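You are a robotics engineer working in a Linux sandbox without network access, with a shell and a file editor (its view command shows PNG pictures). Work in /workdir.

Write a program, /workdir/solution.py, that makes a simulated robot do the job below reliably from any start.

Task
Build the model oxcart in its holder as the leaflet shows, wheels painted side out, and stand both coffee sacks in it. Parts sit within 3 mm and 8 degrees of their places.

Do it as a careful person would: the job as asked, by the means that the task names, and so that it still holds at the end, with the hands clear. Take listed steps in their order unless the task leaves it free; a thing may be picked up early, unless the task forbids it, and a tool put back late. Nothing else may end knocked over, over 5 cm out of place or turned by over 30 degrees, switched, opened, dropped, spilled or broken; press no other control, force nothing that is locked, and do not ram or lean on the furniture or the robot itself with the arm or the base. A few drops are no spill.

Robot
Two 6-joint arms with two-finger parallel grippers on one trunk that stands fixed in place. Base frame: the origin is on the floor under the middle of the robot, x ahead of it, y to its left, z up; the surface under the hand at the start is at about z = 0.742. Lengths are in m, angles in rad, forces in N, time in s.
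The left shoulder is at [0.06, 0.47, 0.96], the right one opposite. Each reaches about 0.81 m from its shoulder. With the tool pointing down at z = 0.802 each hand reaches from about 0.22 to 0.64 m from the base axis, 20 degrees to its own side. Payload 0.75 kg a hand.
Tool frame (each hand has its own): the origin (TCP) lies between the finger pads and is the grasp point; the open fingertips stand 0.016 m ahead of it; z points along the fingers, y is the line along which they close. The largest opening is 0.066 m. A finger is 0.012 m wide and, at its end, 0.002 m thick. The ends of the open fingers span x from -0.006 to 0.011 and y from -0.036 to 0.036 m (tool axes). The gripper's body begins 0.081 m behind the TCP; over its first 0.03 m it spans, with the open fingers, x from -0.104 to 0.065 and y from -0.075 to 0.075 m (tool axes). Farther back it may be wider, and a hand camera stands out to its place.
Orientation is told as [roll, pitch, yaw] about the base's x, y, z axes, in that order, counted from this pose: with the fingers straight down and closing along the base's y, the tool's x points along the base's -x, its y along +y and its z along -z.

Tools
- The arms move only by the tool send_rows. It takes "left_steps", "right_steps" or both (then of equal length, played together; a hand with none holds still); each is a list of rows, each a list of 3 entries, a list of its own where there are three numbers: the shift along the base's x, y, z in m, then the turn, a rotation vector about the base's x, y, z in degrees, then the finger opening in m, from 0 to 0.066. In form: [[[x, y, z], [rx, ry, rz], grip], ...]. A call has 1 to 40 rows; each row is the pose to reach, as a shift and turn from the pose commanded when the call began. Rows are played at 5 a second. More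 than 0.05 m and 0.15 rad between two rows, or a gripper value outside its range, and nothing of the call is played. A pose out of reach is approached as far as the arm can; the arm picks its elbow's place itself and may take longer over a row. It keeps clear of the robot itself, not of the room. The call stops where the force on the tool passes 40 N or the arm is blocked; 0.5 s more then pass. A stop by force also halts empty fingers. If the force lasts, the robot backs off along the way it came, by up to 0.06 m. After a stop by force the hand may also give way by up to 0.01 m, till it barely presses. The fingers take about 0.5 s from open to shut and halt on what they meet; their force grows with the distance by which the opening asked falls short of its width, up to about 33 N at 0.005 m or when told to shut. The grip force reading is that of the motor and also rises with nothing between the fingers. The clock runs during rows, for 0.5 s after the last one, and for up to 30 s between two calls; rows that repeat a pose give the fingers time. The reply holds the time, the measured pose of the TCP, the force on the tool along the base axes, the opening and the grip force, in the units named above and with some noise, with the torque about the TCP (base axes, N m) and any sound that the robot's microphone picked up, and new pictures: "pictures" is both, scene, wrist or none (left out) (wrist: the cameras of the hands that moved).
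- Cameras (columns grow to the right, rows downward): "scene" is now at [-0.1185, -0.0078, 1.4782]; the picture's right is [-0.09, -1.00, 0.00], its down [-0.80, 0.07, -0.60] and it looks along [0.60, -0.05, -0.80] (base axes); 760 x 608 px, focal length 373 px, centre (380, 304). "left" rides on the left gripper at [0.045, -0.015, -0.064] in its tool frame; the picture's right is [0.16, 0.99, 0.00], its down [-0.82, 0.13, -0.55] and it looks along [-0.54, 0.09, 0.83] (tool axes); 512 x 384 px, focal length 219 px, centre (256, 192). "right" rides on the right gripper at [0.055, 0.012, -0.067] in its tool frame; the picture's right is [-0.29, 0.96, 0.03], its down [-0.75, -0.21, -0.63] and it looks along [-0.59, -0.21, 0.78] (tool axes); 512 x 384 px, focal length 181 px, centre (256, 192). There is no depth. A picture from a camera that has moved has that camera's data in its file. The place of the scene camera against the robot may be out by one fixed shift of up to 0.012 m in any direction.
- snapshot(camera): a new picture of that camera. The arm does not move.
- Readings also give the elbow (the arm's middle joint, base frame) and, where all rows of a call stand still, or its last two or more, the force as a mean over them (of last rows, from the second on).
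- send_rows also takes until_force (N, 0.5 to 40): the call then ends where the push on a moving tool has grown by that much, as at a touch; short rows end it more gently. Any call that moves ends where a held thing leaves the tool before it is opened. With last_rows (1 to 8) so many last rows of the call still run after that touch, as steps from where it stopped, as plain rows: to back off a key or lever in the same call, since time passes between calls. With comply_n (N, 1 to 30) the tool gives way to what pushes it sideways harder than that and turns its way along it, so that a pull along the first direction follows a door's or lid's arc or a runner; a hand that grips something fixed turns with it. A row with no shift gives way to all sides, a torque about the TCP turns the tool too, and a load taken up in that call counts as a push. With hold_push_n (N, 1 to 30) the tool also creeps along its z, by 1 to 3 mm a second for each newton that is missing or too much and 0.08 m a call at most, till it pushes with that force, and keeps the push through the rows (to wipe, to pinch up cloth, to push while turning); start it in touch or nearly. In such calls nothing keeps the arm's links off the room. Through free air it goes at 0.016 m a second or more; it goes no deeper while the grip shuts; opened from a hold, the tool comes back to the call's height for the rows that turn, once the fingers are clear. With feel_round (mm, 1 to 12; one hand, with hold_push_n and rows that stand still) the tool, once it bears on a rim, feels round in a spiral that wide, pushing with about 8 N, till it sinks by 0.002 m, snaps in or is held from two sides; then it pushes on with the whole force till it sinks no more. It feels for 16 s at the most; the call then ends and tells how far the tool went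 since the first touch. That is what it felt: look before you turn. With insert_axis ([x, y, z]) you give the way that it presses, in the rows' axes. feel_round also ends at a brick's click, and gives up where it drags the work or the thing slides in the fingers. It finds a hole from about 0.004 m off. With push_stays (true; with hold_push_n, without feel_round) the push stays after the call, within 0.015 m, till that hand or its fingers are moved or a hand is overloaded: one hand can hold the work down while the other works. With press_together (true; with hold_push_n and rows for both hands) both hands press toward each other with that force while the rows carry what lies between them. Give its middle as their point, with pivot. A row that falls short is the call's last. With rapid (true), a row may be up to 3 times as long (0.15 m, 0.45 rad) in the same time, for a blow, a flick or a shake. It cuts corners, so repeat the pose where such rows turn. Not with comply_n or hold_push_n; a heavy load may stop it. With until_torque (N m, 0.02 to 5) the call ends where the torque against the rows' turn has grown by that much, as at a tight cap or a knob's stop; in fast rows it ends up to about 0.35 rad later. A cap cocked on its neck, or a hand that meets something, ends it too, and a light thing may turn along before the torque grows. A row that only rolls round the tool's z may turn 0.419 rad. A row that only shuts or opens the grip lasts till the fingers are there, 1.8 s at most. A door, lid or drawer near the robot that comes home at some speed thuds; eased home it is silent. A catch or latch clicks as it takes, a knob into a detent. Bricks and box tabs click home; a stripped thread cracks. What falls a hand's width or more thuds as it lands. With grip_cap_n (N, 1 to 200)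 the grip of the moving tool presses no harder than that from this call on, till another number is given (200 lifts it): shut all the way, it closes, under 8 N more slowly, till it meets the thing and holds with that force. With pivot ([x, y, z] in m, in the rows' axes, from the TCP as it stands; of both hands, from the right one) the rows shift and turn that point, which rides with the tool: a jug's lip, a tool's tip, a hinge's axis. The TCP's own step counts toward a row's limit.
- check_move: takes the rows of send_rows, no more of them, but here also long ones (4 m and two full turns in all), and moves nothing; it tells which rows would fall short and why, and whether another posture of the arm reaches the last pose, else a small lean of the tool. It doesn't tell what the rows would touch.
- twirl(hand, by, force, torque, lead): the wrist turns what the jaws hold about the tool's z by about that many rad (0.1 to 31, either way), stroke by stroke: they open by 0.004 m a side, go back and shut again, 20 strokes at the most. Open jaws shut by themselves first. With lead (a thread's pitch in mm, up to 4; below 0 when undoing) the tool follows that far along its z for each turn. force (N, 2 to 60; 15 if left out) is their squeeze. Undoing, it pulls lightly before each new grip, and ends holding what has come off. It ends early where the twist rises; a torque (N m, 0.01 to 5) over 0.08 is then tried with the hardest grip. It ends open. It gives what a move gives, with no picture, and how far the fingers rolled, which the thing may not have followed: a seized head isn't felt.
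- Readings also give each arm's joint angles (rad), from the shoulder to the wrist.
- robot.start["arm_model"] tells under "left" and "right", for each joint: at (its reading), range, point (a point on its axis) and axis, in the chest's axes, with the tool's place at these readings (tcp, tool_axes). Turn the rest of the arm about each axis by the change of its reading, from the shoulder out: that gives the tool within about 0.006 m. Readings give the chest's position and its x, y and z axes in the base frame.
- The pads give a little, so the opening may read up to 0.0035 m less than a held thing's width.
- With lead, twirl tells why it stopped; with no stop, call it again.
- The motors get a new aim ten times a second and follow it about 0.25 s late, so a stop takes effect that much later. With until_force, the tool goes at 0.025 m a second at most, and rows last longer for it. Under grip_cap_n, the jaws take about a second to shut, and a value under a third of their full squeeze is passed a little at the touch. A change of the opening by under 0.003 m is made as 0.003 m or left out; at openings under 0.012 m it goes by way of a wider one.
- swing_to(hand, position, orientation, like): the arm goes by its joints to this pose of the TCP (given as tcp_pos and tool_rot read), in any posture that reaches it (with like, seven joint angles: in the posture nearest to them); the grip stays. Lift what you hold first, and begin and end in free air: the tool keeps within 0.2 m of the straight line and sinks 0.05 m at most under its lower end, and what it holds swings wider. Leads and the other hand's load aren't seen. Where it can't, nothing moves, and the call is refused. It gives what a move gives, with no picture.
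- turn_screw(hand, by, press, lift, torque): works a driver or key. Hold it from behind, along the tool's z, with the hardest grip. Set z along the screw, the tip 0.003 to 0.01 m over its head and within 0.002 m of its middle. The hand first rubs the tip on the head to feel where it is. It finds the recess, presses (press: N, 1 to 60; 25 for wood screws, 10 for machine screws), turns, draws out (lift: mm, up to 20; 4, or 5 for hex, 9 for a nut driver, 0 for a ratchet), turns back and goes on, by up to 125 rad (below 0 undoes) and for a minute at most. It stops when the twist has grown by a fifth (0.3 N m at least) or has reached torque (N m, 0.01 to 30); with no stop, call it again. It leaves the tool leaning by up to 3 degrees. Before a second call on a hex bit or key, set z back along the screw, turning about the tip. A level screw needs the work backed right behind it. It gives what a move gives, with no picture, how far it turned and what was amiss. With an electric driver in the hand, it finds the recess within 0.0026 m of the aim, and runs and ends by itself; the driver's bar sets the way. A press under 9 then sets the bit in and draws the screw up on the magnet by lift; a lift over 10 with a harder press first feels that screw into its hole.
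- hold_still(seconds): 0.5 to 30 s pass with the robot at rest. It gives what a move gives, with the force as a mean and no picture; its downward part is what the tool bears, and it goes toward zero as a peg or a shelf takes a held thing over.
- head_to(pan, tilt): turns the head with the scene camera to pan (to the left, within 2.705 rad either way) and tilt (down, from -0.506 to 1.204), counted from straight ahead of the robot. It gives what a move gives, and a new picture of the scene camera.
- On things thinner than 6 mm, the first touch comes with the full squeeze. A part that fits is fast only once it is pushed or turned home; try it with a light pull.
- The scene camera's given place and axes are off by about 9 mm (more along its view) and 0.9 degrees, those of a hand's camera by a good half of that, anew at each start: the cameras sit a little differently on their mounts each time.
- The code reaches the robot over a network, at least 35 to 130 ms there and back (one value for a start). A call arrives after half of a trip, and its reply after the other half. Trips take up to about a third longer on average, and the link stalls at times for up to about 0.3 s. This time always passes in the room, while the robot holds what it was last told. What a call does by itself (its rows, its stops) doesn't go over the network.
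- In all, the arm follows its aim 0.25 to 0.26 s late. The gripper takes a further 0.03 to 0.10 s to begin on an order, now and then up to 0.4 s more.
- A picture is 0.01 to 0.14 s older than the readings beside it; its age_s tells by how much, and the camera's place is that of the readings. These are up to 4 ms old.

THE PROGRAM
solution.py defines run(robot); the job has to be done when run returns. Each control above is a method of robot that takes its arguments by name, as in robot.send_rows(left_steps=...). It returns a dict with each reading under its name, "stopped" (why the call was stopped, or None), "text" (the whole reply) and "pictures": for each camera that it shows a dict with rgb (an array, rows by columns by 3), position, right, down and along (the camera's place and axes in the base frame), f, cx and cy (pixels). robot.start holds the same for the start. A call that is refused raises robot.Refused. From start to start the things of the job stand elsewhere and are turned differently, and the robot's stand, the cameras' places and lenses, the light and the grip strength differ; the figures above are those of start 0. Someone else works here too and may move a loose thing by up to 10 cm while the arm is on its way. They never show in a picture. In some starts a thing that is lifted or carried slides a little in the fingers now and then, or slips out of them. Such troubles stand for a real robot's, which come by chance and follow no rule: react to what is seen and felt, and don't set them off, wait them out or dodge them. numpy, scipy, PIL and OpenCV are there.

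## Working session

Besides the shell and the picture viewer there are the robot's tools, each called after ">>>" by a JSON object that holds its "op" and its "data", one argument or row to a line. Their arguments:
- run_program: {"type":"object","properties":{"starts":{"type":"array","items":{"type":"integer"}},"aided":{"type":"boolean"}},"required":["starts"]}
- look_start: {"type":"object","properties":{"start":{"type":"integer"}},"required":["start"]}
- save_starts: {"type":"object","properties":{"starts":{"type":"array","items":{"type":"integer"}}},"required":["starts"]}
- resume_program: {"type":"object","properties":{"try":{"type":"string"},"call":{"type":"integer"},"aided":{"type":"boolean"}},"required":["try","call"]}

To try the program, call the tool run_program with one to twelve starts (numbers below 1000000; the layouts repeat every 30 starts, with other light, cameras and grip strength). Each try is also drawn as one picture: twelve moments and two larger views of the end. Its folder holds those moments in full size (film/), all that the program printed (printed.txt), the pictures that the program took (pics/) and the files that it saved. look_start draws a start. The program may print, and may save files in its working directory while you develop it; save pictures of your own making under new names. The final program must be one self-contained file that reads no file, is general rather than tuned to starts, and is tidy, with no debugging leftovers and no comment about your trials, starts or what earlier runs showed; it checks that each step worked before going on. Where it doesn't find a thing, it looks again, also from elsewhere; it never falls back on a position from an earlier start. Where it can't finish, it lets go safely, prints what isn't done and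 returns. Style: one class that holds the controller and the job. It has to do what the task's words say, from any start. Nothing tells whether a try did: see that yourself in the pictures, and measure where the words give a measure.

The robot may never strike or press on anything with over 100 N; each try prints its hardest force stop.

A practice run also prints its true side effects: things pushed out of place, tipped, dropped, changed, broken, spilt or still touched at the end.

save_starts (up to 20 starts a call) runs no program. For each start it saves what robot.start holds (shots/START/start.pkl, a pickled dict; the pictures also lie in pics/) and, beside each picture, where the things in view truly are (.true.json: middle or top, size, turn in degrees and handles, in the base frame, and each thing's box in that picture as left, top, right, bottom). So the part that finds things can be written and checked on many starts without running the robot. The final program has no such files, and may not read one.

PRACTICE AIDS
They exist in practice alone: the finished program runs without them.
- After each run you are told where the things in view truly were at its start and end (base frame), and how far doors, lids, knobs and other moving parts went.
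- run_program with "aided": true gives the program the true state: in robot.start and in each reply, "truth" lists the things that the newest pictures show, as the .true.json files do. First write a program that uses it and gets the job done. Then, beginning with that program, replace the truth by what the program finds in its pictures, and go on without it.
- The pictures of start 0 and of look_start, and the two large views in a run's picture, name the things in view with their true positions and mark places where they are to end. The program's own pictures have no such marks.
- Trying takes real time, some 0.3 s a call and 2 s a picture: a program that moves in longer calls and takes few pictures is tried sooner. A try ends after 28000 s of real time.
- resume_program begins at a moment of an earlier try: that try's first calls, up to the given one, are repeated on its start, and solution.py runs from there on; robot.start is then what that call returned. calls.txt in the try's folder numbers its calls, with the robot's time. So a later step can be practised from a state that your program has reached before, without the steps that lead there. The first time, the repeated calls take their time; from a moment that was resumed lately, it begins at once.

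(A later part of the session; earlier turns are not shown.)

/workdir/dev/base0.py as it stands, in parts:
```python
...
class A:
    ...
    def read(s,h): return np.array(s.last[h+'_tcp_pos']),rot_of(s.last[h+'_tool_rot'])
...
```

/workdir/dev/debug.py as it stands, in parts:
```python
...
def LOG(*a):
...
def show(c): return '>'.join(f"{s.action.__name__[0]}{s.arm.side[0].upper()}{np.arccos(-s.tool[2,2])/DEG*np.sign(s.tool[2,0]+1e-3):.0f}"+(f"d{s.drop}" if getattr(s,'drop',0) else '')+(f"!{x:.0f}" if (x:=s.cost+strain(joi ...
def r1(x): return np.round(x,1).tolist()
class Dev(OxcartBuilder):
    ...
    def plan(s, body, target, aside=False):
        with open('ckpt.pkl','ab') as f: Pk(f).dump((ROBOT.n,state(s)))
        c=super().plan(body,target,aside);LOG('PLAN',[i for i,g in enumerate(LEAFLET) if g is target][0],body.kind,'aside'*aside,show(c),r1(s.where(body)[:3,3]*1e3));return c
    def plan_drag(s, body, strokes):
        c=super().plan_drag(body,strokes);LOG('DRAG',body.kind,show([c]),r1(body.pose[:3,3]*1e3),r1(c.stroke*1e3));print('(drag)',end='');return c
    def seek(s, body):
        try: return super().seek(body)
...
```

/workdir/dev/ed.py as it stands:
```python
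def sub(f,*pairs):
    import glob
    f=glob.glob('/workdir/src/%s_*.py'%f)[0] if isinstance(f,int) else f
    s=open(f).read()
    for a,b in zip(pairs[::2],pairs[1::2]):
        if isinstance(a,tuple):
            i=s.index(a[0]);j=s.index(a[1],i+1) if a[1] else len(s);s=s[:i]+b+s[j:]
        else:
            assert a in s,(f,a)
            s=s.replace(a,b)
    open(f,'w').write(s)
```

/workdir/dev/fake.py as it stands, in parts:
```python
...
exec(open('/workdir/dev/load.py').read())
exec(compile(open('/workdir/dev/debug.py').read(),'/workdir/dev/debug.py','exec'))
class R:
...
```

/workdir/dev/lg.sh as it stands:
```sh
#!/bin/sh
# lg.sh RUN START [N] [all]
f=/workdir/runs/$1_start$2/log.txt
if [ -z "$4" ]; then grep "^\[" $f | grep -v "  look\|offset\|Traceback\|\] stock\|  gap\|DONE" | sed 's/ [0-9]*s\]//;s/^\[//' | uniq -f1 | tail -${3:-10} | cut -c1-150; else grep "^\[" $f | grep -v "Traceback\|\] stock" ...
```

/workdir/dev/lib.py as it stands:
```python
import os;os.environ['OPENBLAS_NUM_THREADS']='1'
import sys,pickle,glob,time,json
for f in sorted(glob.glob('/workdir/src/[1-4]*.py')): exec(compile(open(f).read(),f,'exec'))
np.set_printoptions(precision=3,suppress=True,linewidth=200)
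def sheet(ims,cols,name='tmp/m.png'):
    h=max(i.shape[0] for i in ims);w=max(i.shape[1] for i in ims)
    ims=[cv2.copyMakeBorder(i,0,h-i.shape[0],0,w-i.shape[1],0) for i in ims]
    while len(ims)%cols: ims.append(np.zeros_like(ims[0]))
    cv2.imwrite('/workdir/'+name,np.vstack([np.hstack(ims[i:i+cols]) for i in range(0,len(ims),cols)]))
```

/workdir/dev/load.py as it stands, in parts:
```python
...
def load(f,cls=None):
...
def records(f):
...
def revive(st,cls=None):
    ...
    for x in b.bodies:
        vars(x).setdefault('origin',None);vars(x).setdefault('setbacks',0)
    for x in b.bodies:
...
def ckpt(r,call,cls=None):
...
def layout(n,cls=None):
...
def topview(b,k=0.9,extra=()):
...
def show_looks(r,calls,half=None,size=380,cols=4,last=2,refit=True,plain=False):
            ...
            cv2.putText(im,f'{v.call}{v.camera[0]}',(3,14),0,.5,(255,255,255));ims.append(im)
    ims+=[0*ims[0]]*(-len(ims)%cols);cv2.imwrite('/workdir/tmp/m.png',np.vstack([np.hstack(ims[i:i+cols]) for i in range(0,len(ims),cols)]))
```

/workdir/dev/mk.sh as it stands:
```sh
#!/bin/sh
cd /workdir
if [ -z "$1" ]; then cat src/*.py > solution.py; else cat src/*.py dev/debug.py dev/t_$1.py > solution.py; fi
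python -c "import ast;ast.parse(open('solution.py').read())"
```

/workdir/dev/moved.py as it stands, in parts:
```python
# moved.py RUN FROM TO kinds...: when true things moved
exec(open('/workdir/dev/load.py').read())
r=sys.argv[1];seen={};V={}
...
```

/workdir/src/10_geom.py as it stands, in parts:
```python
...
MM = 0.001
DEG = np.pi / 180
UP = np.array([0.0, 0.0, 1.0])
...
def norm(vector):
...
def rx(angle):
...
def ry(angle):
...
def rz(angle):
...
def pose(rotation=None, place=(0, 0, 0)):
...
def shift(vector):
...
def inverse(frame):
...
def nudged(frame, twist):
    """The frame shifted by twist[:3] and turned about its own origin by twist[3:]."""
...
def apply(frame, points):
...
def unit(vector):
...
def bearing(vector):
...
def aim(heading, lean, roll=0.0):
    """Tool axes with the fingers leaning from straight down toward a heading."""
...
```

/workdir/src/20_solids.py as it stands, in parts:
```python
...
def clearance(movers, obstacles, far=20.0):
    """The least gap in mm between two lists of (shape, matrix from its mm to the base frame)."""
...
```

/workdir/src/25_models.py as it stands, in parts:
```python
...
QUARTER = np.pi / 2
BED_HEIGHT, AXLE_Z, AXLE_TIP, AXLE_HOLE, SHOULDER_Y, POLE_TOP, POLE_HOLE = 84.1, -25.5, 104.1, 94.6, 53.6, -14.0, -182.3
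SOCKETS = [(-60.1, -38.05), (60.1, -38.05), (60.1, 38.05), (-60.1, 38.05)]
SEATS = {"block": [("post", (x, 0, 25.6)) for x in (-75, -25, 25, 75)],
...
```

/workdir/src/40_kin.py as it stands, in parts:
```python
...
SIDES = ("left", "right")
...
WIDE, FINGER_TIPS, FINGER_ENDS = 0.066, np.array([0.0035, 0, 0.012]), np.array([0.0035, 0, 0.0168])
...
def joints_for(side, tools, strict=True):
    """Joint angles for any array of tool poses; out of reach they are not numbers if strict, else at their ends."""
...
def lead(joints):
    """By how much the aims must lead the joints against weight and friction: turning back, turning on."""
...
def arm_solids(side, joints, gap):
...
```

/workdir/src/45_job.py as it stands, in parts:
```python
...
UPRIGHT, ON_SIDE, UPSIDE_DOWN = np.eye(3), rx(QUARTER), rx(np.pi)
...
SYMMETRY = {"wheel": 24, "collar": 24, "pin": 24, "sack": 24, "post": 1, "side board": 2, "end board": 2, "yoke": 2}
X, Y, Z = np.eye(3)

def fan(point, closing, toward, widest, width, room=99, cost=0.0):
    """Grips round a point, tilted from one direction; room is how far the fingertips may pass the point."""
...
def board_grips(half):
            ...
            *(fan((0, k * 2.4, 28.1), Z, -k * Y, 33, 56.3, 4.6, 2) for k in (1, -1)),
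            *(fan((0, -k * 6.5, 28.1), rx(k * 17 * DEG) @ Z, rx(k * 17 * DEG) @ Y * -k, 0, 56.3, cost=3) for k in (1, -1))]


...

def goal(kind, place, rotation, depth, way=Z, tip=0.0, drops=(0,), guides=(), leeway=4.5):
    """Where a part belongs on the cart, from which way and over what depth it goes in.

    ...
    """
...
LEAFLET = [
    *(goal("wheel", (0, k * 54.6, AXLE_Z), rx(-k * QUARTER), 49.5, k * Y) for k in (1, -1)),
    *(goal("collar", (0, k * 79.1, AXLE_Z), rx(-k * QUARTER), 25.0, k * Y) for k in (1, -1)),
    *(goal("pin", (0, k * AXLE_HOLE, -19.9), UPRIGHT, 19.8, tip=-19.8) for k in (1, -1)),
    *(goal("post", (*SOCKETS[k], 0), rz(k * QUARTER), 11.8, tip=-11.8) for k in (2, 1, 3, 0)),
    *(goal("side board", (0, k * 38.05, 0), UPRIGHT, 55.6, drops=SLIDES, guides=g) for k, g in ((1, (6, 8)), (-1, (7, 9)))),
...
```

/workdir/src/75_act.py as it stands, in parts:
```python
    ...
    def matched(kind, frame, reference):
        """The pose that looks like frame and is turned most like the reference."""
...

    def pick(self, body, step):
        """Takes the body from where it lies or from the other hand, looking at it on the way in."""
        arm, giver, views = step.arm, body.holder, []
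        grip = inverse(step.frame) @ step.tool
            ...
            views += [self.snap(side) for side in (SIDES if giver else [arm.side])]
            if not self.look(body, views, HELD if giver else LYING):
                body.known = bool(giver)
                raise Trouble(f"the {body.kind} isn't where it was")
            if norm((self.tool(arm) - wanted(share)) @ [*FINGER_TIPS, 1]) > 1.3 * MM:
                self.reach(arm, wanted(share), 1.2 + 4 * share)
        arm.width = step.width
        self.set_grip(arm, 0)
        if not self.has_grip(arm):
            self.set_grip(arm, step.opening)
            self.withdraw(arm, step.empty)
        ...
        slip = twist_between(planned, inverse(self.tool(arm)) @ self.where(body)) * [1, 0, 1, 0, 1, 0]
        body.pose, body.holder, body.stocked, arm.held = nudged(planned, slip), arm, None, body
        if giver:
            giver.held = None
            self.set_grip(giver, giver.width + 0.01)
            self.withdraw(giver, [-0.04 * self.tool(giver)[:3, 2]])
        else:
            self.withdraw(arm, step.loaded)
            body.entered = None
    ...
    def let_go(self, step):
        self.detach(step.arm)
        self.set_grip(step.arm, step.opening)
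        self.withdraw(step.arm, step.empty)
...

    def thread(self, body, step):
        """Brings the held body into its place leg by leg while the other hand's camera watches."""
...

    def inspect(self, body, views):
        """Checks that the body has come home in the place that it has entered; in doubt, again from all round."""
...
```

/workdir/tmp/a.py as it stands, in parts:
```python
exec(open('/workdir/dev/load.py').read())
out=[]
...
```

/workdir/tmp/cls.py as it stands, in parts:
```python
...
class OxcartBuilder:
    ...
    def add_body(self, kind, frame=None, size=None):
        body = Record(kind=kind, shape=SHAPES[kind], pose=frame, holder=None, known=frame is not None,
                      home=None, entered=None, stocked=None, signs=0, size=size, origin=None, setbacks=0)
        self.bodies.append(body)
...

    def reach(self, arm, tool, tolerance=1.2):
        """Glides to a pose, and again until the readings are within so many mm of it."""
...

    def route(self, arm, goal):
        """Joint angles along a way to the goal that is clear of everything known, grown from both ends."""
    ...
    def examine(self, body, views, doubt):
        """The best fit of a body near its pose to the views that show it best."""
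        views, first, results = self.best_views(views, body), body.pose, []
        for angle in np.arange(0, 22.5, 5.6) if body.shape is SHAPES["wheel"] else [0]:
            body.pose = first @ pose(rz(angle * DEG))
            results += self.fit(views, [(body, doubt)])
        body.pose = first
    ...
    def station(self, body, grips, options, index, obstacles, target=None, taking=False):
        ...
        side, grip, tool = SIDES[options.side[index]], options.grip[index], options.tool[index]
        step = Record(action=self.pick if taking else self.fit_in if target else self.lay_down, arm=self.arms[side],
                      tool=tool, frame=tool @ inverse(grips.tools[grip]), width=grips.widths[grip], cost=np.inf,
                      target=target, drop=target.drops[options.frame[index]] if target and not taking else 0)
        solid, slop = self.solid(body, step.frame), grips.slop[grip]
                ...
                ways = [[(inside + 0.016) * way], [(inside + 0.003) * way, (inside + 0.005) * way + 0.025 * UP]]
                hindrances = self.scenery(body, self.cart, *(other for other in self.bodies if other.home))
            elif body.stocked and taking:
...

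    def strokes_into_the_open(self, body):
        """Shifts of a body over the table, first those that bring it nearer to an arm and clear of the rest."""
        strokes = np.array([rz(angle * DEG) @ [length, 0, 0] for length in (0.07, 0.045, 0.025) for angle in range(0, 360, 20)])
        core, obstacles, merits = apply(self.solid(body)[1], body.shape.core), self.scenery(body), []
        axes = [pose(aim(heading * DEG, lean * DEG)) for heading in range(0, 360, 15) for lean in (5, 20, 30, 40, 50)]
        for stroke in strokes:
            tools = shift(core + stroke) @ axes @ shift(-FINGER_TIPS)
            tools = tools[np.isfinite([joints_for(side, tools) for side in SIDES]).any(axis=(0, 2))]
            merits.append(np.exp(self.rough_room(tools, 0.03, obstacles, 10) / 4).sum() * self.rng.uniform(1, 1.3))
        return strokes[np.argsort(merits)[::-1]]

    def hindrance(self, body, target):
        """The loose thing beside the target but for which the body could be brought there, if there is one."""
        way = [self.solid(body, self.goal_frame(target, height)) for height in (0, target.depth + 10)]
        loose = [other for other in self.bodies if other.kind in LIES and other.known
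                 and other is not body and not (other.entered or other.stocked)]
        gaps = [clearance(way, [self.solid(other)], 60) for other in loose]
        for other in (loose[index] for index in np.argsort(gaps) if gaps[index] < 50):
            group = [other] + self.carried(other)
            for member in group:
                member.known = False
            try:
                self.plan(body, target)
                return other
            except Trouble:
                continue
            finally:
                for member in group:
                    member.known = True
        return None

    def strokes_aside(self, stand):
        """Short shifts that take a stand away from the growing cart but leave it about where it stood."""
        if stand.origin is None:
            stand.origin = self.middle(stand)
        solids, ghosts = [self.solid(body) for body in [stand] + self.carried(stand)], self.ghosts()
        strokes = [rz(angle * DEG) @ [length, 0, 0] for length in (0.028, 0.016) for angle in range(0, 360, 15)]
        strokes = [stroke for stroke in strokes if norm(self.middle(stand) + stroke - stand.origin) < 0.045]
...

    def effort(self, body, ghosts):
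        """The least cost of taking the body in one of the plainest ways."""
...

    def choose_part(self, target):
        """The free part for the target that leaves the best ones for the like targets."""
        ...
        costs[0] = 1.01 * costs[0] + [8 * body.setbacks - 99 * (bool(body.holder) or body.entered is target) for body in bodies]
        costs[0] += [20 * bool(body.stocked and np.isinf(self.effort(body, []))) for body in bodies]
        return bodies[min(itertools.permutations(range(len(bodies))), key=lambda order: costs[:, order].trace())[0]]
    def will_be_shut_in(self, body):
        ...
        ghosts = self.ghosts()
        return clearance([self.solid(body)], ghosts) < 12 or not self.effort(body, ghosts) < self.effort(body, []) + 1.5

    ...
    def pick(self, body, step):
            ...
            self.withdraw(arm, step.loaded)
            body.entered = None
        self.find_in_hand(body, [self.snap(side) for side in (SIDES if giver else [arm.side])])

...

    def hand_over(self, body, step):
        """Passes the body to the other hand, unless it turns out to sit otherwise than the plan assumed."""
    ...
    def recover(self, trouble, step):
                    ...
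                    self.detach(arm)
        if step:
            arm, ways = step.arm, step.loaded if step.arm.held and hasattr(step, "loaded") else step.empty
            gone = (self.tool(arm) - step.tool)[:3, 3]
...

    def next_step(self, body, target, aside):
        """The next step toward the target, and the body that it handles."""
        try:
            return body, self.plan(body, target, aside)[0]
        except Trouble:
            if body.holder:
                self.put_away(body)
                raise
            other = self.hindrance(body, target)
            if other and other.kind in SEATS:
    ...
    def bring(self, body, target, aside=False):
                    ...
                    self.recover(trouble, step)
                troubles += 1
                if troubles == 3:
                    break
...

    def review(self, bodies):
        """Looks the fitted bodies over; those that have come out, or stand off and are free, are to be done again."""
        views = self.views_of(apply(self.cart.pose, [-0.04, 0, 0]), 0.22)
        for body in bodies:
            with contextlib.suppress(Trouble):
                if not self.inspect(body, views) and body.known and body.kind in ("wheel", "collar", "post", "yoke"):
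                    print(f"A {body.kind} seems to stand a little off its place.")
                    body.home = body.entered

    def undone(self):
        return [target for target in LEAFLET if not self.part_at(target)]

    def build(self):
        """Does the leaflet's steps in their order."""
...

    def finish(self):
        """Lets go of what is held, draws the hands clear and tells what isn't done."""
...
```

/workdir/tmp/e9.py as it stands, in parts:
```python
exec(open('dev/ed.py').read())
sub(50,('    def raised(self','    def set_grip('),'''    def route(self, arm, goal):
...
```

```bash
cd /workdir && cat > tmp/e.py <<'E'
exec(open('dev/ed.py').read())
sub(45,('def goal(','REGRIPS'),'''def goal(kind, place, rotation, depth, way=Z, tip=0.0, drops=(0,), guides=(), locks=(), leeway=4.5):
    """Where a part belongs on the cart, from which way and over what depth it goes in.

    tip is the z of its leading end, drops are heights from which it may slide home by itself, and leeway is how
    far off it may be let go. guides and locks are the numbers of the earlier goals whose parts it enters or
    holds fast. From the height catch on it stays in by itself.
    """
    return Record(kind=kind, place=np.array(place, float), rotation=rotation, depth=depth, way=way, tip=tip * Z, drops=drops,
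                  guides=guides, locks=guides + locks, leeway=leeway, catch=max(depth / 2, drops[-1] + 3))


''',
'''    *(goal("collar", (0, k * 79.1, AXLE_Z), rx(-k * QUARTER), 25.0, k * Y) for k in (1, -1)),
    *(goal("pin", (0, k * AXLE_HOLE, -19.9), UPRIGHT, 19.8, tip=-19.8) for k in (1, -1)),
''','''    *(goal("collar", (0, k * 79.1, AXLE_Z), rx(-k * QUARTER), 25.0, k * Y, locks=(n,)) for n, k in enumerate((1, -1))),
    *(goal("pin", (0, k * AXLE_HOLE, -19.9), UPRIGHT, 19.8, tip=-19.8, drops=(4,), locks=(n, n + 2)) for n, k in enumerate((1, -1))),
''',
'''            *(fan((0, -k * 6.5, 28.1), rx(k * 17 * DEG) @ Z, rx(k * 17 * DEG) @ Y * -k, 0, 56.3, cost=3) for k in (1, -1))]''',
'''            *(fan((0, -k * (0.52 * pitch - 2.4), 28.1), rx(k * pitch * DEG) @ Z, rx(k * pitch * DEG) @ Y * -k, 0, 56.3,
                  cost=2 + pitch / 5) for k in (1, -1) for pitch in (6, 11, 17))]''',
'X, Y, Z = np.eye(3)','''# The turns about its core by which a part's pose is easily mistaken.
MISTAKES = {"wheel": [rz(k * 5.6 * DEG) for k in (1, 2, 3)], "pin": [UPSIDE_DOWN]}
X, Y, Z = np.eye(3)''')
sub(65,('''        views, first, results = self.best_views(views, body), body.pose, []''','''        body.pose = first
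'''),'''        views, first, core, results = self.best_views(views, body), body.pose, shift(body.shape.core * self.mm), []
        for rotation in [UPRIGHT] + MISTAKES.get(body.kind, []):
            body.pose = first @ core @ pose(rotation) @ inverse(core)
            results += self.fit(views, [(body, doubt)])
''')
sub(50,('    def reach(','    def route('),'''    def relax(self, arm):
        """Takes back what the arm presses with."""
        self.play(arm, [arm.read + (lead(arm.read) + arm.bias).mean(axis=0)])

    def reach(self, arm, tool, tolerance=1.2):
        """Glides to a pose, and again until the readings are within so many mm of it or something holds it back."""
        bias = arm.bias
        for attempt in range(5):
            self.glide(arm, tool, pace=0.008)
            if norm((self.tool(arm) - tool) @ [*FINGER_TIPS, 1]) < tolerance * (1 + attempt / 5) * MM:
                return
        arm.bias = bias
        self.relax(arm)

''')
sub(70,('    def effort(','    def choose_part('),'''    def easiest_take(self, body, frame, ghosts=(), target=None):
        """The best of the plainest ways to take the body at this pose."""
        grips, obstacles, best = self.grips(body), [*self.scenery(body), *ghosts], Record(cost=np.inf)
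        options = self.options(body, grips, [frame])
        costs = self.taking_cost(options)
        for index in np.argsort(costs)[:200 if target else 40]:
            if costs[index] < best.cost:
                step = self.station(body, grips, options, index, obstacles, target, True)
                step.cost += costs[index]
                best = step if step.cost < best.cost else best
        return best

''',
'np.isinf(self.effort(body, []))','np.isinf(self.easiest_take(body, body.pose).cost)',
'''        return clearance([self.solid(body)], ghosts) < 12 or not self.effort(body, ghosts) < self.effort(body, []) + 1.5''',
'''        return (clearance([self.solid(body)], ghosts) < 12
                or not self.easiest_take(body, body.pose, ghosts).cost < self.easiest_take(body, body.pose).cost + 1.5)''')
sub(75,('    def pick(','        arm, giver, views'),'''    def grasp(self, body, step):
        """Shuts the fingers on the body, looking at it on the way in."""
''',
'''            if not self.look(body, views, HELD if giver else LYING):
                body.known = bool(giver)
                raise Trouble(f"the {body.kind} isn't where it was")
            if norm(''','''            if not self.look(body, views, HELD if giver else LYING):
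                body.known = bool(giver)
                raise Trouble(f"the {body.kind} isn't where it was")
            if body.kind == "pin" and len(views) == 2 and not (giver or body.entered):
                frame = self.examine(body, views, LYING).frame
                if frame[:, 2] @ body.pose[:, 2] < 0:
                    body.pose = frame
                    raise Trouble("the pin lies the other way round")
            if norm(''',
'''nudged(planned, slip), arm, None, body
        if giver:''','''nudged(planned, slip), arm, None, body

    def pick(self, body, step):
        """Takes the body from where it lies or from the other hand."""
        arm, giver = step.arm, body.holder
        self.grasp(body, step)
        if giver:''',
'''        self.detach(step.arm)
''','''        self.relax(step.arm)
        self.detach(step.arm)
''',
('    def thread(','    def inspect('),'''    def sag(self, target, views):
        """How far in mm the wheel shows the axle to have rocked down under a push from above."""
        wheels = [self.part_at(LEAFLET[number]) for number in target.locks if target.way[2] and LEAFLET[number].kind == "wheel"]
        return sum(apply(wheel.pose - self.fit(views, [(wheel, LET_GO)])[0].frame, 0.04 * Z)[2] for wheel in wheels) / MM

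    def thread(self, body, step, hover):
        """Brings the held body from a height into its place, leg by leg, while the other hand's camera watches."""
        arm, target = step.arm, step.target
        guides = [self.part_at(LEAFLET[number]) for number in target.guides]

        def wanted(height, dither=np.zeros(3)):
            frame = self.matched(body.kind, self.goal_frame(target, height), step.tool @ body.pose)
            frame = frame @ pose(rz(dither[2] / (3 * body.shape.half[0])), dither * [MM, MM, 0])
            return nudged(frame, self.guided(target, guides) * np.clip(2.4 * height / target.depth - 1.2, 0, 1)) @ inverse(body.pose)

        def check():
            views = [self.snap(side) for side in SIDES]
            if not self.look(body, views, HELD, guides):
                raise Trouble(f"the {body.kind} doesn't show in the hand")
            return self.sag(target, views)

        def progress(height):
            rocked = check() - level if self.offset(body, target)[0] < height + 4 else 0
            before, beside, _ = self.offset(body, target)
            step.left = before + 2 * max(rocked - 1, 0)
            return step.left - height, beside

        def advance():
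            before, stalls = self.offset(body, target)[0], 0
            while before > step.drop + (2.2 if target.way[2] else 0.3) and stalls < 1 + (before < throat):
                leg = 6.5 + 3 * stalls + 0.15 * (target.depth - before)
                self.glide(arm, wanted(max(before - leg, step.drop - 1.5 - 3 * stalls)), pace=0.004, free=False)
                earlier, (before, beside, _) = before, self.offset(body, target)
                stalls += (earlier - before < 2) + 2 * (beside > 4.5)

        mouth = apply(self.goal_frame(target, min(target.depth + 1, hover)), target.tip * self.mm)
        avoid = [solid for way in (0, step.loaded[-1], step.empty[-1])
                 for solid in arm_solids(arm.side, joints_for(arm.side, shift(way) @ step.tool), step.opening)]
        throat = target.depth - max(6, target.depth / 4.5)
        misses = jams = level = 0
        for attempt in range(12):
            if attempt % 4 == 0:
                self.study(body, mouth, 3 * attempt, avoid + [self.solid(body)], [self.cart], guides)
            if min(np.add(self.hand_room(arm.side, wanted(step.drop), arm.gap, self.scenery()), (3, 0))) < 0:
                raise Trouble(f"the {body.kind} has turned in the fingers")
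            outside, entry = hover > target.depth, max(min(target.depth - 6, hover - 9), step.drop)
            self.glide(arm, wanted(hover), free=outside)
            step.left, sag = hover, check()
            level = sag if outside else level
            dither = self.rng.normal(size=3) * np.clip(0.25 * (misses - 1), 0, 1.1) * outside
            self.glide(arm, wanted(hover - 3, dither), wanted(entry, dither), pace=0.003, free=False)
            if np.less(progress(target.depth - 6), (3.5, max(target.leeway, 2.5))).all():
                advance()
                if np.less(progress(step.drop), (3.5, target.leeway + 0.1 * attempt)).all():
                    return
            hover = step.left + 5
            jams += step.drop + 3.5 < step.left < target.catch
            if jams == 2:
                break
            if step.left > throat + 1:
                hover, misses = target.depth + 6, misses + 1
                self.glide(arm, wanted(target.depth + 3), shift(step.loaded[-1]) @ wanted(step.drop), free=False)
        raise Trouble(f"the {body.kind} doesn't go in")

    def seat(self, body, step, hover):
        """Threads the held body and lets it go; one that is well in is let go even if it hasn't come home."""
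        step.left = hover
        try:
            self.thread(body, step, hover)
        except Trouble:
            before, beside, _ = self.offset(body, step.target)
            if before > step.target.catch or beside > 7:
                raise
            self.withdraw(step.arm, [0.001 * unit(step.loaded[0])])
        body.entered = step.target
        self.let_go(step)
        if not self.inspect(body, [self.snap(side) for side in SIDES]):
            raise Trouble(f"the {body.kind} isn't in its place")

    def fit_in(self, body, step):
        self.make_way(step.arm)
        self.travel(step.arm, joints_for(step.arm.side, shift(step.loaded[-1]) @ step.tool))
        body.pressed = False
        self.seat(body, step, step.target.depth + 6)

    def press_home(self, body, step):
        """Grips a body that stands short of its place and pushes it on."""
        body.pressed = True
        self.grasp(body, step)
        self.seat(body, step, self.offset(body, step.target)[0] + 2)

''')
sub(50,'origin=None, setbacks=0)','origin=None, setbacks=0, pressed=False)')
sub(80,'''        """The next step toward the target, and the body that it handles."""
''','''        """The next step toward the target, and the body that it handles."""
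        if body.entered is target and not (body.holder or body.pressed):
            before, beside, turned = self.offset(body, target)
            step = self.easiest_take(body, self.matched(body.kind, self.goal_frame(target), body.pose), target=target)
            if beside < before < target.catch and turned < 10 and np.isfinite(step.cost):
                step.action = self.press_home
                return body, step
''',
'''                troubles += 1
                if troubles == 3:''','''                troubles += 1
                if troubles == 3 or target.locks and step and step.action == self.fit_in:''',
('    def review(','    def undone('),'''    def review(self, bodies):
        """Looks fitted bodies over; those that have come out, or stand off and aren't locked, are to be done again."""
        places = np.array([self.middle(body) for body in bodies])
        views = self.views_of(places.mean(axis=0), 0.15 + norm(places.std(axis=0)), bodies if len(bodies) < 3 else ())
        seen = {id(body): self.inspect(body, views) for body in bodies}
        locked = [LEAFLET[number] for target in LEAFLET if self.part_at(target) for number in target.locks]
        for body in bodies:
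            if not seen[id(body)] and body.known and any(body.entered is target for target in locked):
                print(f"A {body.kind} seems to stand a little off its place.")
                body.home = body.entered

''',
('    def build(','    def finish('),'''    def regroup(self, body, target):
        """After a part has not come home: makes sure of it and of the parts that it was to join."""
        body.setbacks += 1
        with contextlib.suppress(Trouble):
            if body.holder and body.setbacks % 3 == 0:
                self.put_away(body)
            if not body.holder:
                self.seek(body)
        with contextlib.suppress(Trouble):
            if target.locks:
                self.review([self.part_at(LEAFLET[number]) for number in target.locks])

    def build(self):
        """Does the leaflet's steps in their order."""
        setbacks = []
        while self.undone() and len(setbacks) < 24:
            target = self.undone()[0]
            body = self.choose_part(target)
            if not self.bring(body, target):
                self.regroup(body, target)
            elif self.undone():
                continue
            else:
                self.review([self.part_at(other) for other in LEAFLET])
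            setbacks.append(target)
            if sum(other is target for other in setbacks) == 8:
                break

''')
sub('dev/load.py',"vars(x).setdefault('setbacks',0)","vars(x).setdefault('setbacks',0);vars(x).setdefault('pressed',False)")
E
python tmp/e.py && dev/mk.sh job && grep -n "step.left" src/75_act.py | wc -l; grep -n "class Record\|Record =" -A3 src/10_geom.py; sed -n 1,16p src/10_geom.py
```

```text
7
"""Builds the model oxcart with two soft arms, guided by model-based vision."""
import contextlib
import itertools
from types import SimpleNamespace as Record

import cv2
import numpy as np
from scipy.spatial import ConvexHull

MM = 0.001
DEG = np.pi / 180
UP = np.array([0.0, 0.0, 1.0])


# ---------------------------------------------------------------- poses
```

```bash
cd /workdir && cat > tmp/e.py <<'E'
exec(open('dev/ed.py').read())
sub(75,'''            step.left = before + 2 * max(rocked - 1, 0)
            return step.left - height, beside
''','''            return before + 2 * max(rocked - 1, 0), beside
''',
('''            step.left, sag = hover, check()''','''                hover, misses = target.depth + 6, misses + 1'''),'''            sag = check()
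            level = sag if outside or not attempt else level
            dither = self.rng.normal(size=3) * np.clip(0.25 * (misses - 1), 0, 1.1) * outside
            self.glide(arm, wanted(hover - 3, dither), wanted(entry, dither), pace=0.003, free=False)
            left, aside = progress(target.depth - 6)
            if left < target.depth - 2.5 and aside < max(target.leeway, 2.5):
                advance()
                left, aside = progress(step.drop)
                if left < step.drop + 3.5 and aside < target.leeway + 0.1 * attempt:
                    return
            hover, jams = left + 5, jams + (step.drop + 3.5 < left < target.catch)
            if jams == 2:
                break
            if left > throat + 1:
''',
'''        step.left = hover
''','')
sub(70,'for other in self.bodies if other.home))','for other in self.bodies if other.entered))')
sub(80,'''    def next_step(self''','''    def lockers(self, body):
        """The parts that have been put on after the body and hold it fast."""
        return [other for other in self.bodies
                if other.entered and any(LEAFLET[number] is body.entered for number in other.entered.locks)]

    def next_step(self''',
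'''                return body, step
''','''                return body, step
        for other in self.lockers(body):
            return other, self.plan(other, other.entered)[0]
''',
('        seen = {id(body)','                print(f"A'),'''        for body in bodies:
            with contextlib.suppress(Trouble):
                self.inspect(body, views)
        for body in bodies:
            if body.known and not body.home and any(other.home or body.kind != "collar" for other in self.lockers(body)):
''')
sub(75,'''            body.entered = None
''','''            body.entered = body.home = None
''')
E
python tmp/e.py && dev/mk.sh job && cat dev/tr.sh; grep -n "def layout" -A8 dev/load.py; grep -n "def ckpt" -A6 dev/load.py;  grep -n "def topview" -A3 dev/load.py
```

```text
#!/bin/sh
# tr.sh RUN START...: troubles with the plan before
r=$1;shift
for s in "$@"; do echo "== $s"; /workdir/dev/lg.sh $r $s 999 | grep -B1 "TROUBLE\|DRAG\|SEEK\|AWAY\|!!" | grep -v "^--" | sed 's/ \[([01].*//;s/, / /g' | cut -c1-110; done
66:def layout(n,cls=None):
67-    fs=sorted(f for f in glob.glob('/workdir/runs/*/stock.pkl') if int(f.split('start')[1].split('/')[0])%30==n and f>'/workdir/runs/019' and '019_start16' not in f)
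68-    if fs: return revive(next(records(fs[-1]))[0],cls)
69-    b=stocked_load(n,cls)[0];del b.latest
70-    for x in b.bodies: x.stocked={'post':b.block,'side board':b.rack,'end board':b.rack}.get(x.kind)
71-    return revive(vars(b),cls)
72-def fatten(b,r,views):
73-    for v in views:
74-        v.rgb=np.ascontiguousarray(cv2.imread(rundir(r)+'/v/%d.png'%v.call));v.cache={};b.register(v)
64:def ckpt(r,call,cls=None):
65-    return revive([st for n,st in records(rundir(r)+'/ckpt.pkl') if n<=call][-1],cls)
66-def layout(n,cls=None):
67-    fs=sorted(f for f in glob.glob('/workdir/runs/*/stock.pkl') if int(f.split('start')[1].split('/')[0])%30==n and f>'/workdir/runs/019' and '019_start16' not in f)
68-    if fs: return revive(next(records(fs[-1]))[0],cls)
69-    b=stocked_load(n,cls)[0];del b.latest
70-    for x in b.bodies: x.stocked={'post':b.block,'side board':b.rack,'end board':b.rack}.get(x.kind)
80:def topview(b,k=0.9,extra=()):
81-    im=np.full((int(700*k),int(1000*k),3),255,np.uint8)
82-    P=lambda p:np.int32(np.c_[(0.5-p[:,1])*1e3*k,(0.8-p[:,0])*1e3*k])
83-    for sh,m in sorted(b.scenery(),key=lambda s:s[0] is SHAPES['cart']):
```

```bash
cd /workdir && cat > tmp/a.py <<'E'
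exec(open('/workdir/dev/load.py').read())
ims=[]
for n in (1,2,23,28):
    b=layout(n);im=topview(b,1.0)[40:520,150:850];cv2.putText(im,str(n),(10,30),0,1,(0,0,0));ims.append(im)
cv2.imwrite('tmp/m.png',np.vstack([np.hstack(ims[:2]),np.hstack(ims[2:])]))
for n in range(30):
    b=layout(n);out=[]
    for x in b.bodies:
        if x.kind in('pin','collar') and x.known:
            p=apply(inverse(b.cart.pose),b.middle(x))/b.mm
            if p[0]>-90 and abs(p[1])<110: out.append((x.kind[0],int(p[0]),int(p[1]),round(float(b.easiest_take(x,x.pose).cost),1)))
    if out: print(n,(b.cart.pose[:2,3]*1e3).round().tolist(),round(bearing(b.cart.pose[:,0])/DEG),out)
E
python tmp/a.py
```

```text
1 [458.0, 35.0] 6 [('c', 116, -58, inf), ('p', 168, 70, 1.9)]
2 [510.0, 88.0] -4 [('p', 99, 50, inf)]
3 [502.0, -52.0] 7 [('p', -8, 95, 4.0)]
5 [468.0, 84.0] -5 [('p', 39, 78, inf)]
6 [509.0, -68.0] 7 [('p', 58, 108, 5.6)]
7 [517.0, 64.0] 4 [('c', -47, 63, inf), ('c', -30, -87, 0.1)]
8 [441.0, -75.0] -5 [('c', -82, -59, inf)]
9 [554.0, -58.0] 6 [('c', 92, -89, 14.7), ('p', -65, 95, 0.0)]
10 [471.0, 34.0] -1 [('c', 89, 67, 0.4), ('c', 119, -86, 1.0)]
11 [581.0, 27.0] 7 [('c', -82, -95, 0.0)]
12 [508.0, 106.0] 1 [('p', 185, 35, inf), ('p', 114, 48, 6.8)]
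13 [542.0, 52.0] -1 [('c', -84, -77, 0.0), ('p', -45, 77, 2.9)]
14 [534.0, 15.0] 1 [('p', 83, 97, 8.0)]
15 [492.0, 23.0] 4 [('c', -85, 25, inf)]Traceback (most recent call last):
  File "/workdir/tmp/a.py", line 7, in <module>
    b=layout(n);out=[]
  File "<string>", line 69, in layout
  File "<string>", line 31, in stocked_load
  File "<string>", line 12, in load
KeyError: 16
```

View /workdir/tmp/m.png

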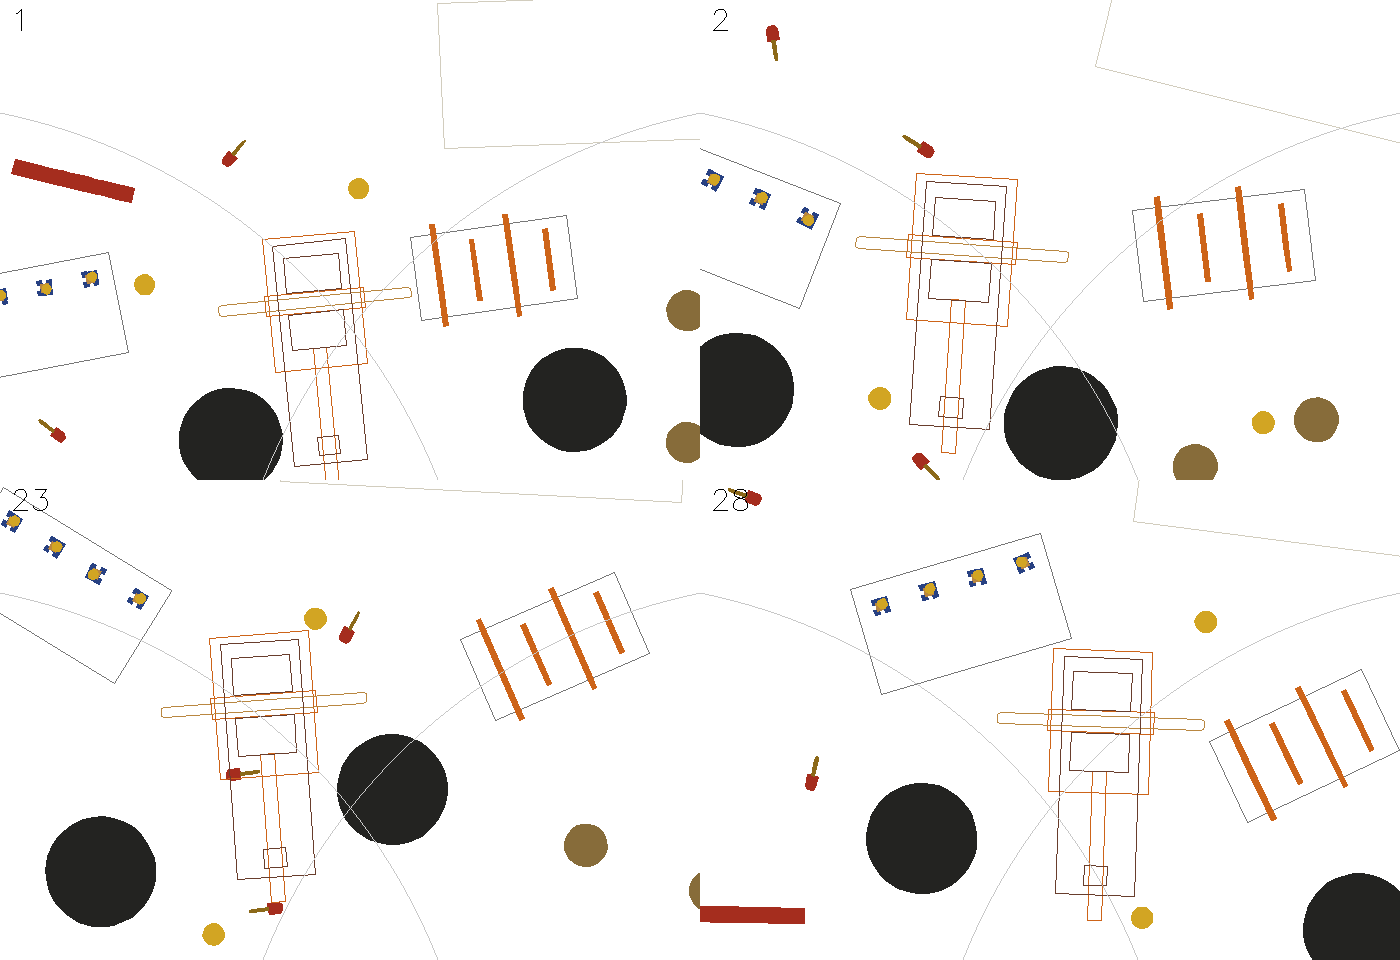

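```bash
cd /workdir && cat > tmp/e.py <<'E'
exec(open('dev/ed.py').read())
sub(45,"guides=(), locks=(), leeway=4.5):","guides=(), locks=(), leeway=4.5, swept=()):",
"holds fast. From the height catch on it stays in by itself.","holds fast. From the height catch on it stays in by itself. swept are the bodies that it pushes along on its way.",
"leeway=leeway, catch=","leeway=leeway, swept=swept, catch=")
sub(70,'''        step = Record(action=self.pick if taking else self.fit_in if target else self.lay_down, arm=self.arms[side],
                      tool=tool, frame=tool @ inverse(grips.tools[grip]), width=grips.widths[grip], cost=np.inf,
                      target=target, drop=''','''        action = self.pick if taking else self.lay_down if not target else self.sweep if target.swept else self.fit_in
        step = Record(action=action, arm=self.arms[side], tool=tool, frame=tool @ inverse(grips.tools[grip]), cost=np.inf,
                      width=grips.widths[grip], target=target, drop=''',
'self.scenery(body, self.cart, *(other','self.scenery(body, self.cart, *target.swept, *(other',
('    def strokes_into_the_open(','    def hindrance('),'''    def strokes_into_the_open(self, body):
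        """Shifts that make a body easier to take, the best first: those that will do, and those that only help."""
        strokes = np.array([rz(angle * DEG) @ [length, 0, 0] for length in (0.11, 0.07, 0.045, 0.025) for angle in range(0, 360, 20)])
        core, obstacles = apply(self.solid(body)[1], body.shape.core), self.scenery(body)
        axes = [pose(aim(heading * DEG, lean * DEG)) for heading in range(0, 360, 15) for lean in (5, 20, 30, 40, 50)]

        def openness(point):
            tools = shift(point) @ axes @ shift(-FINGER_TIPS)
            tools = tools[np.isfinite([joints_for(side, tools) for side in SIDES]).any(axis=(0, 2))]
            return np.exp(self.rough_room(tools, 0.03, obstacles, 10) / 4).sum()

        merits = np.array([openness(core + stroke) * self.rng.uniform(1, 1.3) for stroke in strokes])
        self.tried = merits, openness(core)  # DEV
        strokes, merits = strokes[np.argsort(-merits)], -np.sort(-merits)
        return strokes[merits > 2 * openness(core) + 60], strokes[merits > 1.3 * openness(core)]

    def plan_sweep(self, body, strokes):
        """How the yoke, held upright, can sweep a small body along one of the strokes where no finger gets to it."""
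        yoke = next(other for other in self.bodies if other.kind == "yoke")
        swept = [other for other in self.bodies if other.kind in ("pin", "collar") and other.known and not other.entered
                 and norm(self.middle(other) - self.middle(body)) < 0.1]
        solid, obstacles = self.solid(body), self.scenery(yoke, *swept)
        start = apply(solid[1], body.shape.core) * [1, 1, 0] + (self.table + 0.001) * UP
        for stroke, angle in itertools.product(strokes, (0, 180, 90, 270, 20, 160, 200, 340, 70, 110, 250, 290)):
            way = stroke + 0.015 * unit(stroke)
            frame = pose(rz(bearing(way) + angle * DEG) @ ry(QUARTER), start + stroke - 0.018 * unit(way)) @ shift(-YOKE_END * self.mm)
            movers = [mover for u in np.linspace(0, 1, 12)
                      for mover in (self.solid(yoke, shift(-1.1 * u * way) @ frame), (body.shape, shift((0.3 + 0.7 * u) * stroke) @ solid[1]))]
            if yoke.known and not yoke.entered and body.kind in ("pin", "collar") and clearance(movers, obstacles, 4) > 3:
                local = inverse(self.cart.pose) @ frame
                target = goal("yoke", local[:3, 3] / self.mm, local[:3, :3], (norm(way) - 0.016) / self.mm,
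                              -unit(way) @ self.cart.pose[:3, :3], swept=swept)
                if np.isfinite(self.easiest_take(yoke, frame, target=target).cost):
                    return target
        raise Trouble("no way to reach the " + body.kind)

''')
sub(25,'SOCKETS = ','YOKE_END = np.array([66.2, 0, 11])\nSOCKETS = ')
E
python tmp/e.py; cat > tmp/a.py <<'E'
exec(open('/workdir/dev/load.py').read())
import time
for n in map(int,sys.argv[1:]):
    b=layout(n)
    for x in b.bodies:
        if x.kind in('pin','collar') and x.known and np.isinf(b.easiest_take(x,x.pose).cost):
            p=apply(inverse(b.cart.pose),b.middle(x))/b.mm;t=time.time()
            good,fair=b.strokes_into_the_open(x);out=[n,x.kind[0],p[:2].astype(int),round(b.tried[1]),round(b.tried[0].max()),len(good),len(fair)]
            for name,f in (('F',lambda:b.plan_drag(x,good).stroke*1e3),('S',lambda:(lambda g:-g.way*g.depth)(b.plan_sweep(x,good))),('f',lambda:b.plan_drag(x,fair[len(good):]).stroke*1e3)):
                t=time.time()
                try: r=f()[:2].astype(int)
                except Trouble: r='-'
                out+=[name,r,'%.0fs'%(time.time()-t)]
            print(*out,flush=True)
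E
python tmp/a.py 1 2 5 7 8 9 12 15 23
```

```text
1 c [116 -58] 4 106 4 42 F - 2s S [ -9 117] 0s f - 20s
2 p [99 50] 6 190 6 33 F - 3s S [-16  65] 0s f - 15s
5 p [39 78] 41 609 24 38 F [42 15] 8s S - 2s f [25  0] 2s
7 c [-47  63] 69 753 29 40 F [-34  60] 1s S - 2s f [42 15] 1s
8 c [-82 -59] 228 1218 16 28 F [ -19 -108] 1s S - 1s f [ -4 -24] 2s
12 p [185  35] 13 463 13 28 F [-19 108] 2s S [-85  73] 0s f [22 38] 1s
15 c [-85  25] 36 1269 36 46 F [-103   37] 2s S - 3s f [-23   8] 2s
23 c [ 83 -58] 0 187 3 37 F - 1s S [-89 -64] 0s f - 7s
23 p [ 72 -93] 8 318 8 24 F - 3s S [-89 -64] 1s f - 6s
```

```bash
cd /workdir && grep -n "sweep\|swept" src/*.py | cut -c1-140 && sed -n 20,100p src/80_work.py
```

```text
src/45_job.py:64:def goal(kind, place, rotation, depth, way=Z, tip=0.0, drops=(0,), guides=(), locks=(), leeway=4.5, swept=()):
src/45_job.py:69:    holds fast. From the height catch on it stays in by itself. swept are the bodies that it pushes along on its way.
src/45_job.py:72:                  guides=guides, locks=guides + locks, leeway=leeway, swept=swept, catch=max(depth / 2, drops[-1] + 3))
src/70_plan.py:93:        action = self.pick if taking else self.lay_down if not target else self.sweep if target.swept else self.fit_in
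src/70_plan.py:114:                hindrances = self.scenery(body, self.cart, *target.swept, *(other for other in self.bodies if other.enter
src/70_plan.py:297:    def plan_sweep(self, body, strokes):
src/70_plan.py:298:        """How the yoke, held upright, can sweep a small body along one of the strokes where no finger gets to it."""
src/70_plan.py:300:        swept = [other for other in self.bodies if other.kind in ("pin", "collar") and other.known and not other.entered
src/70_plan.py:302:        solid, obstacles = self.solid(body), self.scenery(yoke, *swept)
src/70_plan.py:312:                              -unit(way) @ self.cart.pose[:3, :3], swept=swept)
                self.find_in_hand(arm.held, [self.snap(side) for side in SIDES])

    def lockers(self, body):
        """The parts that have been put on after the body and hold it fast."""
        return [other for other in self.bodies
                if other.entered and any(LEAFLET[number] is body.entered for number in other.entered.locks)]

    def next_step(self, body, target, aside):
        """The next step toward the target, and the body that it handles."""
        if body.entered is target and not (body.holder or body.pressed):
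            before, beside, turned = self.offset(body, target)
            step = self.easiest_take(body, self.matched(body.kind, self.goal_frame(target), body.pose), target=target)
            if beside < before < target.catch and turned < 10 and np.isfinite(step.cost):
                step.action = self.press_home
                return body, step
        for other in self.lockers(body):
            return other, self.plan(other, other.entered)[0]
        try:
            return body, self.plan(body, target, aside)[0]
        except Trouble:
            if body.holder:
                self.put_away(body)
                raise
            other = self.hindrance(body, target)
            if other and other.kind in SEATS:
                return other, self.plan_drag(other, self.strokes_aside(other))
            if other or not (body.entered or body.stocked):
                return other or body, self.plan_drag(other or body, self.strokes_into_the_open(other or body))
            raise

    def bring(self, body, target, aside=False):
        """Takes the body to its place, or only aside, one checked step at a time; stops at the third trouble."""
        troubles = 0
        for _ in range(16):
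            step = None
            try:
                for arm in self.arms.values():
                    if arm.held and arm.held is not body:
                        self.put_away(arm.held)
                if not body.known:
                    self.seek(body)
                handled, step = self.next_step(body, target, aside)
                step.action(handled, step)
                if body.home or aside and step.action == self.lay_down:
                    return True
            except (Trouble, self.robot.Refused) as trouble:
                with contextlib.suppress(Trouble, self.robot.Refused):
                    self.recover(trouble, step)
                troubles += 1
                if troubles == 3 or target.locks and step and step.action == self.fit_in:
                    break
        return False

    def prepare(self):
        for arm in self.arms.values():
            self.park(arm)
        self.reset_aims()
        self.take_stock(self.calibrate())

    def clear_the_site(self):
        """Finds what is still missing, and moves the parts aside that the growing cart would shut in."""
        for body in self.bodies:
            if not body.known:
                with contextlib.suppress(Trouble):
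                    self.seek(body)
        for body in self.bodies:
            if body.kind in ("pin", "collar", "yoke", "sack") and body.known and not body.home and self.will_be_shut_in(body):
                target = next(target for target in LEAFLET if target.kind == body.kind)
                if not self.bring(body, target, aside=True):
                    self.bring(body, target, aside=True)

    def review(self, bodies):
        """Looks fitted bodies over; those that have come out, or stand off and aren't locked, are to be done again."""
        places = np.array([self.middle(body) for body in bodies])
        views = self.views_of(places.mean(axis=0), 0.15 + norm(places.std(axis=0)), bodies if len(bodies) < 3 else ())
        for body in bodies:
            with contextlib.suppress(Trouble):
                self.inspect(body, views)
        for body in bodies:
            if body.known and not body.home and any(other.home or body.kind != "collar" for other in self.lockers(body)):
                print(f"A {body.kind} seems to stand a little off its place.")
```

```bash
cd /workdir && cat > tmp/e.py <<'E'
exec(open('dev/ed.py').read())
sub(70,'''                    return target
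        raise Trouble("no way to reach the " + body.kind)
''','''                    return Record(action=self.rake, arm=None, yoke=yoke, target=target)
        raise Trouble("no way to reach the " + body.kind)

    def plan_freeing(self, body):
        """How to get a body out into the open."""
        good, fair = self.strokes_into_the_open(body)
        for strokes, planner in itertools.product((good, fair[len(good):]), (self.plan_drag, self.plan_sweep)):
            with contextlib.suppress(Trouble):
                return planner(body, strokes)
        raise Trouble("no way to reach the " + body.kind)
''')
sub(75,'''    def hand_over(''','''    def sweep(self, yoke, step):
        """Draws the held yoke's end over the table, and with it the bodies in its way."""
        arm, back = step.arm, unit(step.loaded[0])
        start = (step.target.depth * self.mm + 0.016) * back
        self.make_way(arm)
        self.travel(arm, joints_for(arm.side, shift(start + 0.025 * UP) @ step.tool, strict=False))
        if not self.look(yoke, [self.snap(arm.side)], HELD):
            raise Trouble("the yoke doesn't show in the hand")
        tool = self.matched(yoke.kind, step.frame, self.where(yoke)) @ inverse(yoke.pose)
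        self.reach(arm, shift(start + 0.012 * UP) @ tool)
        self.glide(arm, shift(start) @ tool, tool, pace=0.003, free=False)
        self.withdraw(arm, [0.008 * back, 0.008 * back + 0.03 * UP])
        for body in step.target.swept:
            body.pose = shift(-step.target.depth * self.mm * back) @ body.pose

    def hand_over(''')
sub(80,'''        if step:
''','''        if step and step.arm:
''',
'self.plan_drag(other or body, self.strokes_into_the_open(other or body))','self.plan_freeing(other or body)',
'''                if body.home or aside and step.action == self.lay_down:''','''                if body.home or step.action == (self.lay_down if aside else self.sweep):''',
'''    def prepare(''','''    def set_aside(self, body):
        target = next(target for target in LEAFLET if target.kind == body.kind)
        if not self.bring(body, target, aside=True):
            self.bring(body, target, aside=True)

    def rake(self, body, step):
        """Sweeps a body into the open with the yoke, and lays the yoke down again."""
        done = self.bring(step.yoke, step.target)
        if step.yoke.holder:
            self.set_aside(step.yoke)
        if not done:
            raise Trouble(f"the yoke doesn't get to the {body.kind}")
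        for other in step.target.swept:
            other.known = False
        for other in step.target.swept:
            self.seek(other)

    def prepare(''',
'''                target = next(target for target in LEAFLET if target.kind == body.kind)
                if not self.bring(body, target, aside=True):
                    self.bring(body, target, aside=True)
''','''                self.set_aside(body)
''')
sub('dev/debug.py','''    def seek(s, body):''','''    def plan_sweep(s, body, strokes):
        c=super().plan_sweep(body,strokes);LOG('DRAG sweep',body.kind,r1(body.pose[:3,3]*1e3),r1(-c.target.way*c.target.depth));print('(sweep)',end='');return c
    def press_home(s, body, step):
        LOG('PLAN press',body.kind,show([step]));print('(press)',end='');return super().press_home(body,step)
    def sag(s, target, views):
        x=super().sag(target,views)
        if x: LOG('  sag',x)
        return x
    def seek(s, body):''',"[i for i,g in enumerate(LEAFLET) if g is target][0]","([i for i,g in enumerate(LEAFLET) if g is target]+[-1])[0]")
E
python tmp/e.py && dev/mk.sh job && (python dev/fake.py 1 2 > tmp/f1.txt 2>&1 & python dev/fake.py 23 28 > tmp/f2.txt 2>&1; wait; cat tmp/f1.txt tmp/f2.txt | cut -c1-400; grep -h "PLAN\|DRAG\|TROUB" tmp/fake/28/log.txt | tail -12 | cut -c1-120)
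```

```text
1 ['pin']: co~ (sweep)yo yo~ co~ wh (drag)wh co co pi pi*** FAILED pi po po po po si si en en yo pi*** FAILED too many troubles382 1067 84
2 []: pi~ (sweep)yo yo~ pi~ wh wh co co pi pi po po po po si si en en yo pi sa sa 440 1235 91
23 []: (sweep)yo yo~ co~ pi~ pi~ pi~ wh wh co co pi pi po po po po si si en en yo pi sa sa 463 1292 82
28 []: co~ co~ wh (drag)wh co co pi pi po po po po*** FAILED po*** FAILED too many troubles241 650 44
[190 510s] PLAN 7 post  hR-47>fR-55 [648.8, 121.5, 808.4]
[200 534s] PLAN 7 post  fR-55 [340.6, 72.0, 834.3]
[211 568s] PLAN 8 post  pL-44>hR75>fR77 [662.5, 73.2, 773.3]
[218 585s] PLAN 8 post  hR63>fR77 [662.5, 73.2, 808.4]
[229 613s] PLAN 8 post  fR77 [266.4, -94.4, 854.5]
[241 650s] TROUBLE no way to bring the post
[241 650s] TROUBLE no way to bring the post
[241 650s] TROUBLE no way to bring the post
[241 650s] TROUBLE no way to bring the post
[241 650s] TROUBLE no way to bring the post
[241 650s] TROUBLE no way to bring the post
[241 650s] TROUBLE no way to bring the post
```

```bash
cd /workdir && cat > tmp/a.py <<'E'
exec(open('/workdir/dev/load.py').read())
import time
seen=set()
for n,st in records('tmp/fake/28/ckpt.pkl'):
    b=revive(st);k=18-len(b.undone())
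    if k in seen or k not in (0,6,7,8,9): continue
    seen.add(k);out=[]
    for x in b.bodies:
        if x.kind=='post' and x.stocked:
            g=b.grips(x);o=b.options(x,g,[x.pose]);c=[b.station(x,g,o,i,b.scenery(x),None,True).cost+o.cost[i] for i in range(len(o.cost))]
            out.append((len(c),int(np.isfinite(c).sum()),round(min(c+[np.inf]),1),round(b.easiest_take(x,x.pose,b.ghosts()).cost,1)))
    print(k,out)
x=[x for x in b.bodies if x.kind=='post' and x.stocked][0];print(x.pose[:3,3],bearing(x.pose[:,0])/DEG)
E
python tmp/a.py
```

```text
0 [(45, 44, 0.1, 0.1), (25, 24, 0.5, 0.7), (1, 0, inf, inf), (4, 0, inf, inf)]
6 [(45, 44, 0.1, 0.1), (25, 24, 0.5, 0.7), (1, 0, inf, inf), (4, 0, inf, inf)]
7 [(25, 25, 0.5, 0.5), (1, 0, inf, inf), (4, 0, inf, inf)]
8 [(1, 1, 5.3, 6.3), (4, 0, inf, inf)]
9 [(4, 0, inf, inf)]
[0.68 0.03 0.77] -158.01168484110516
```

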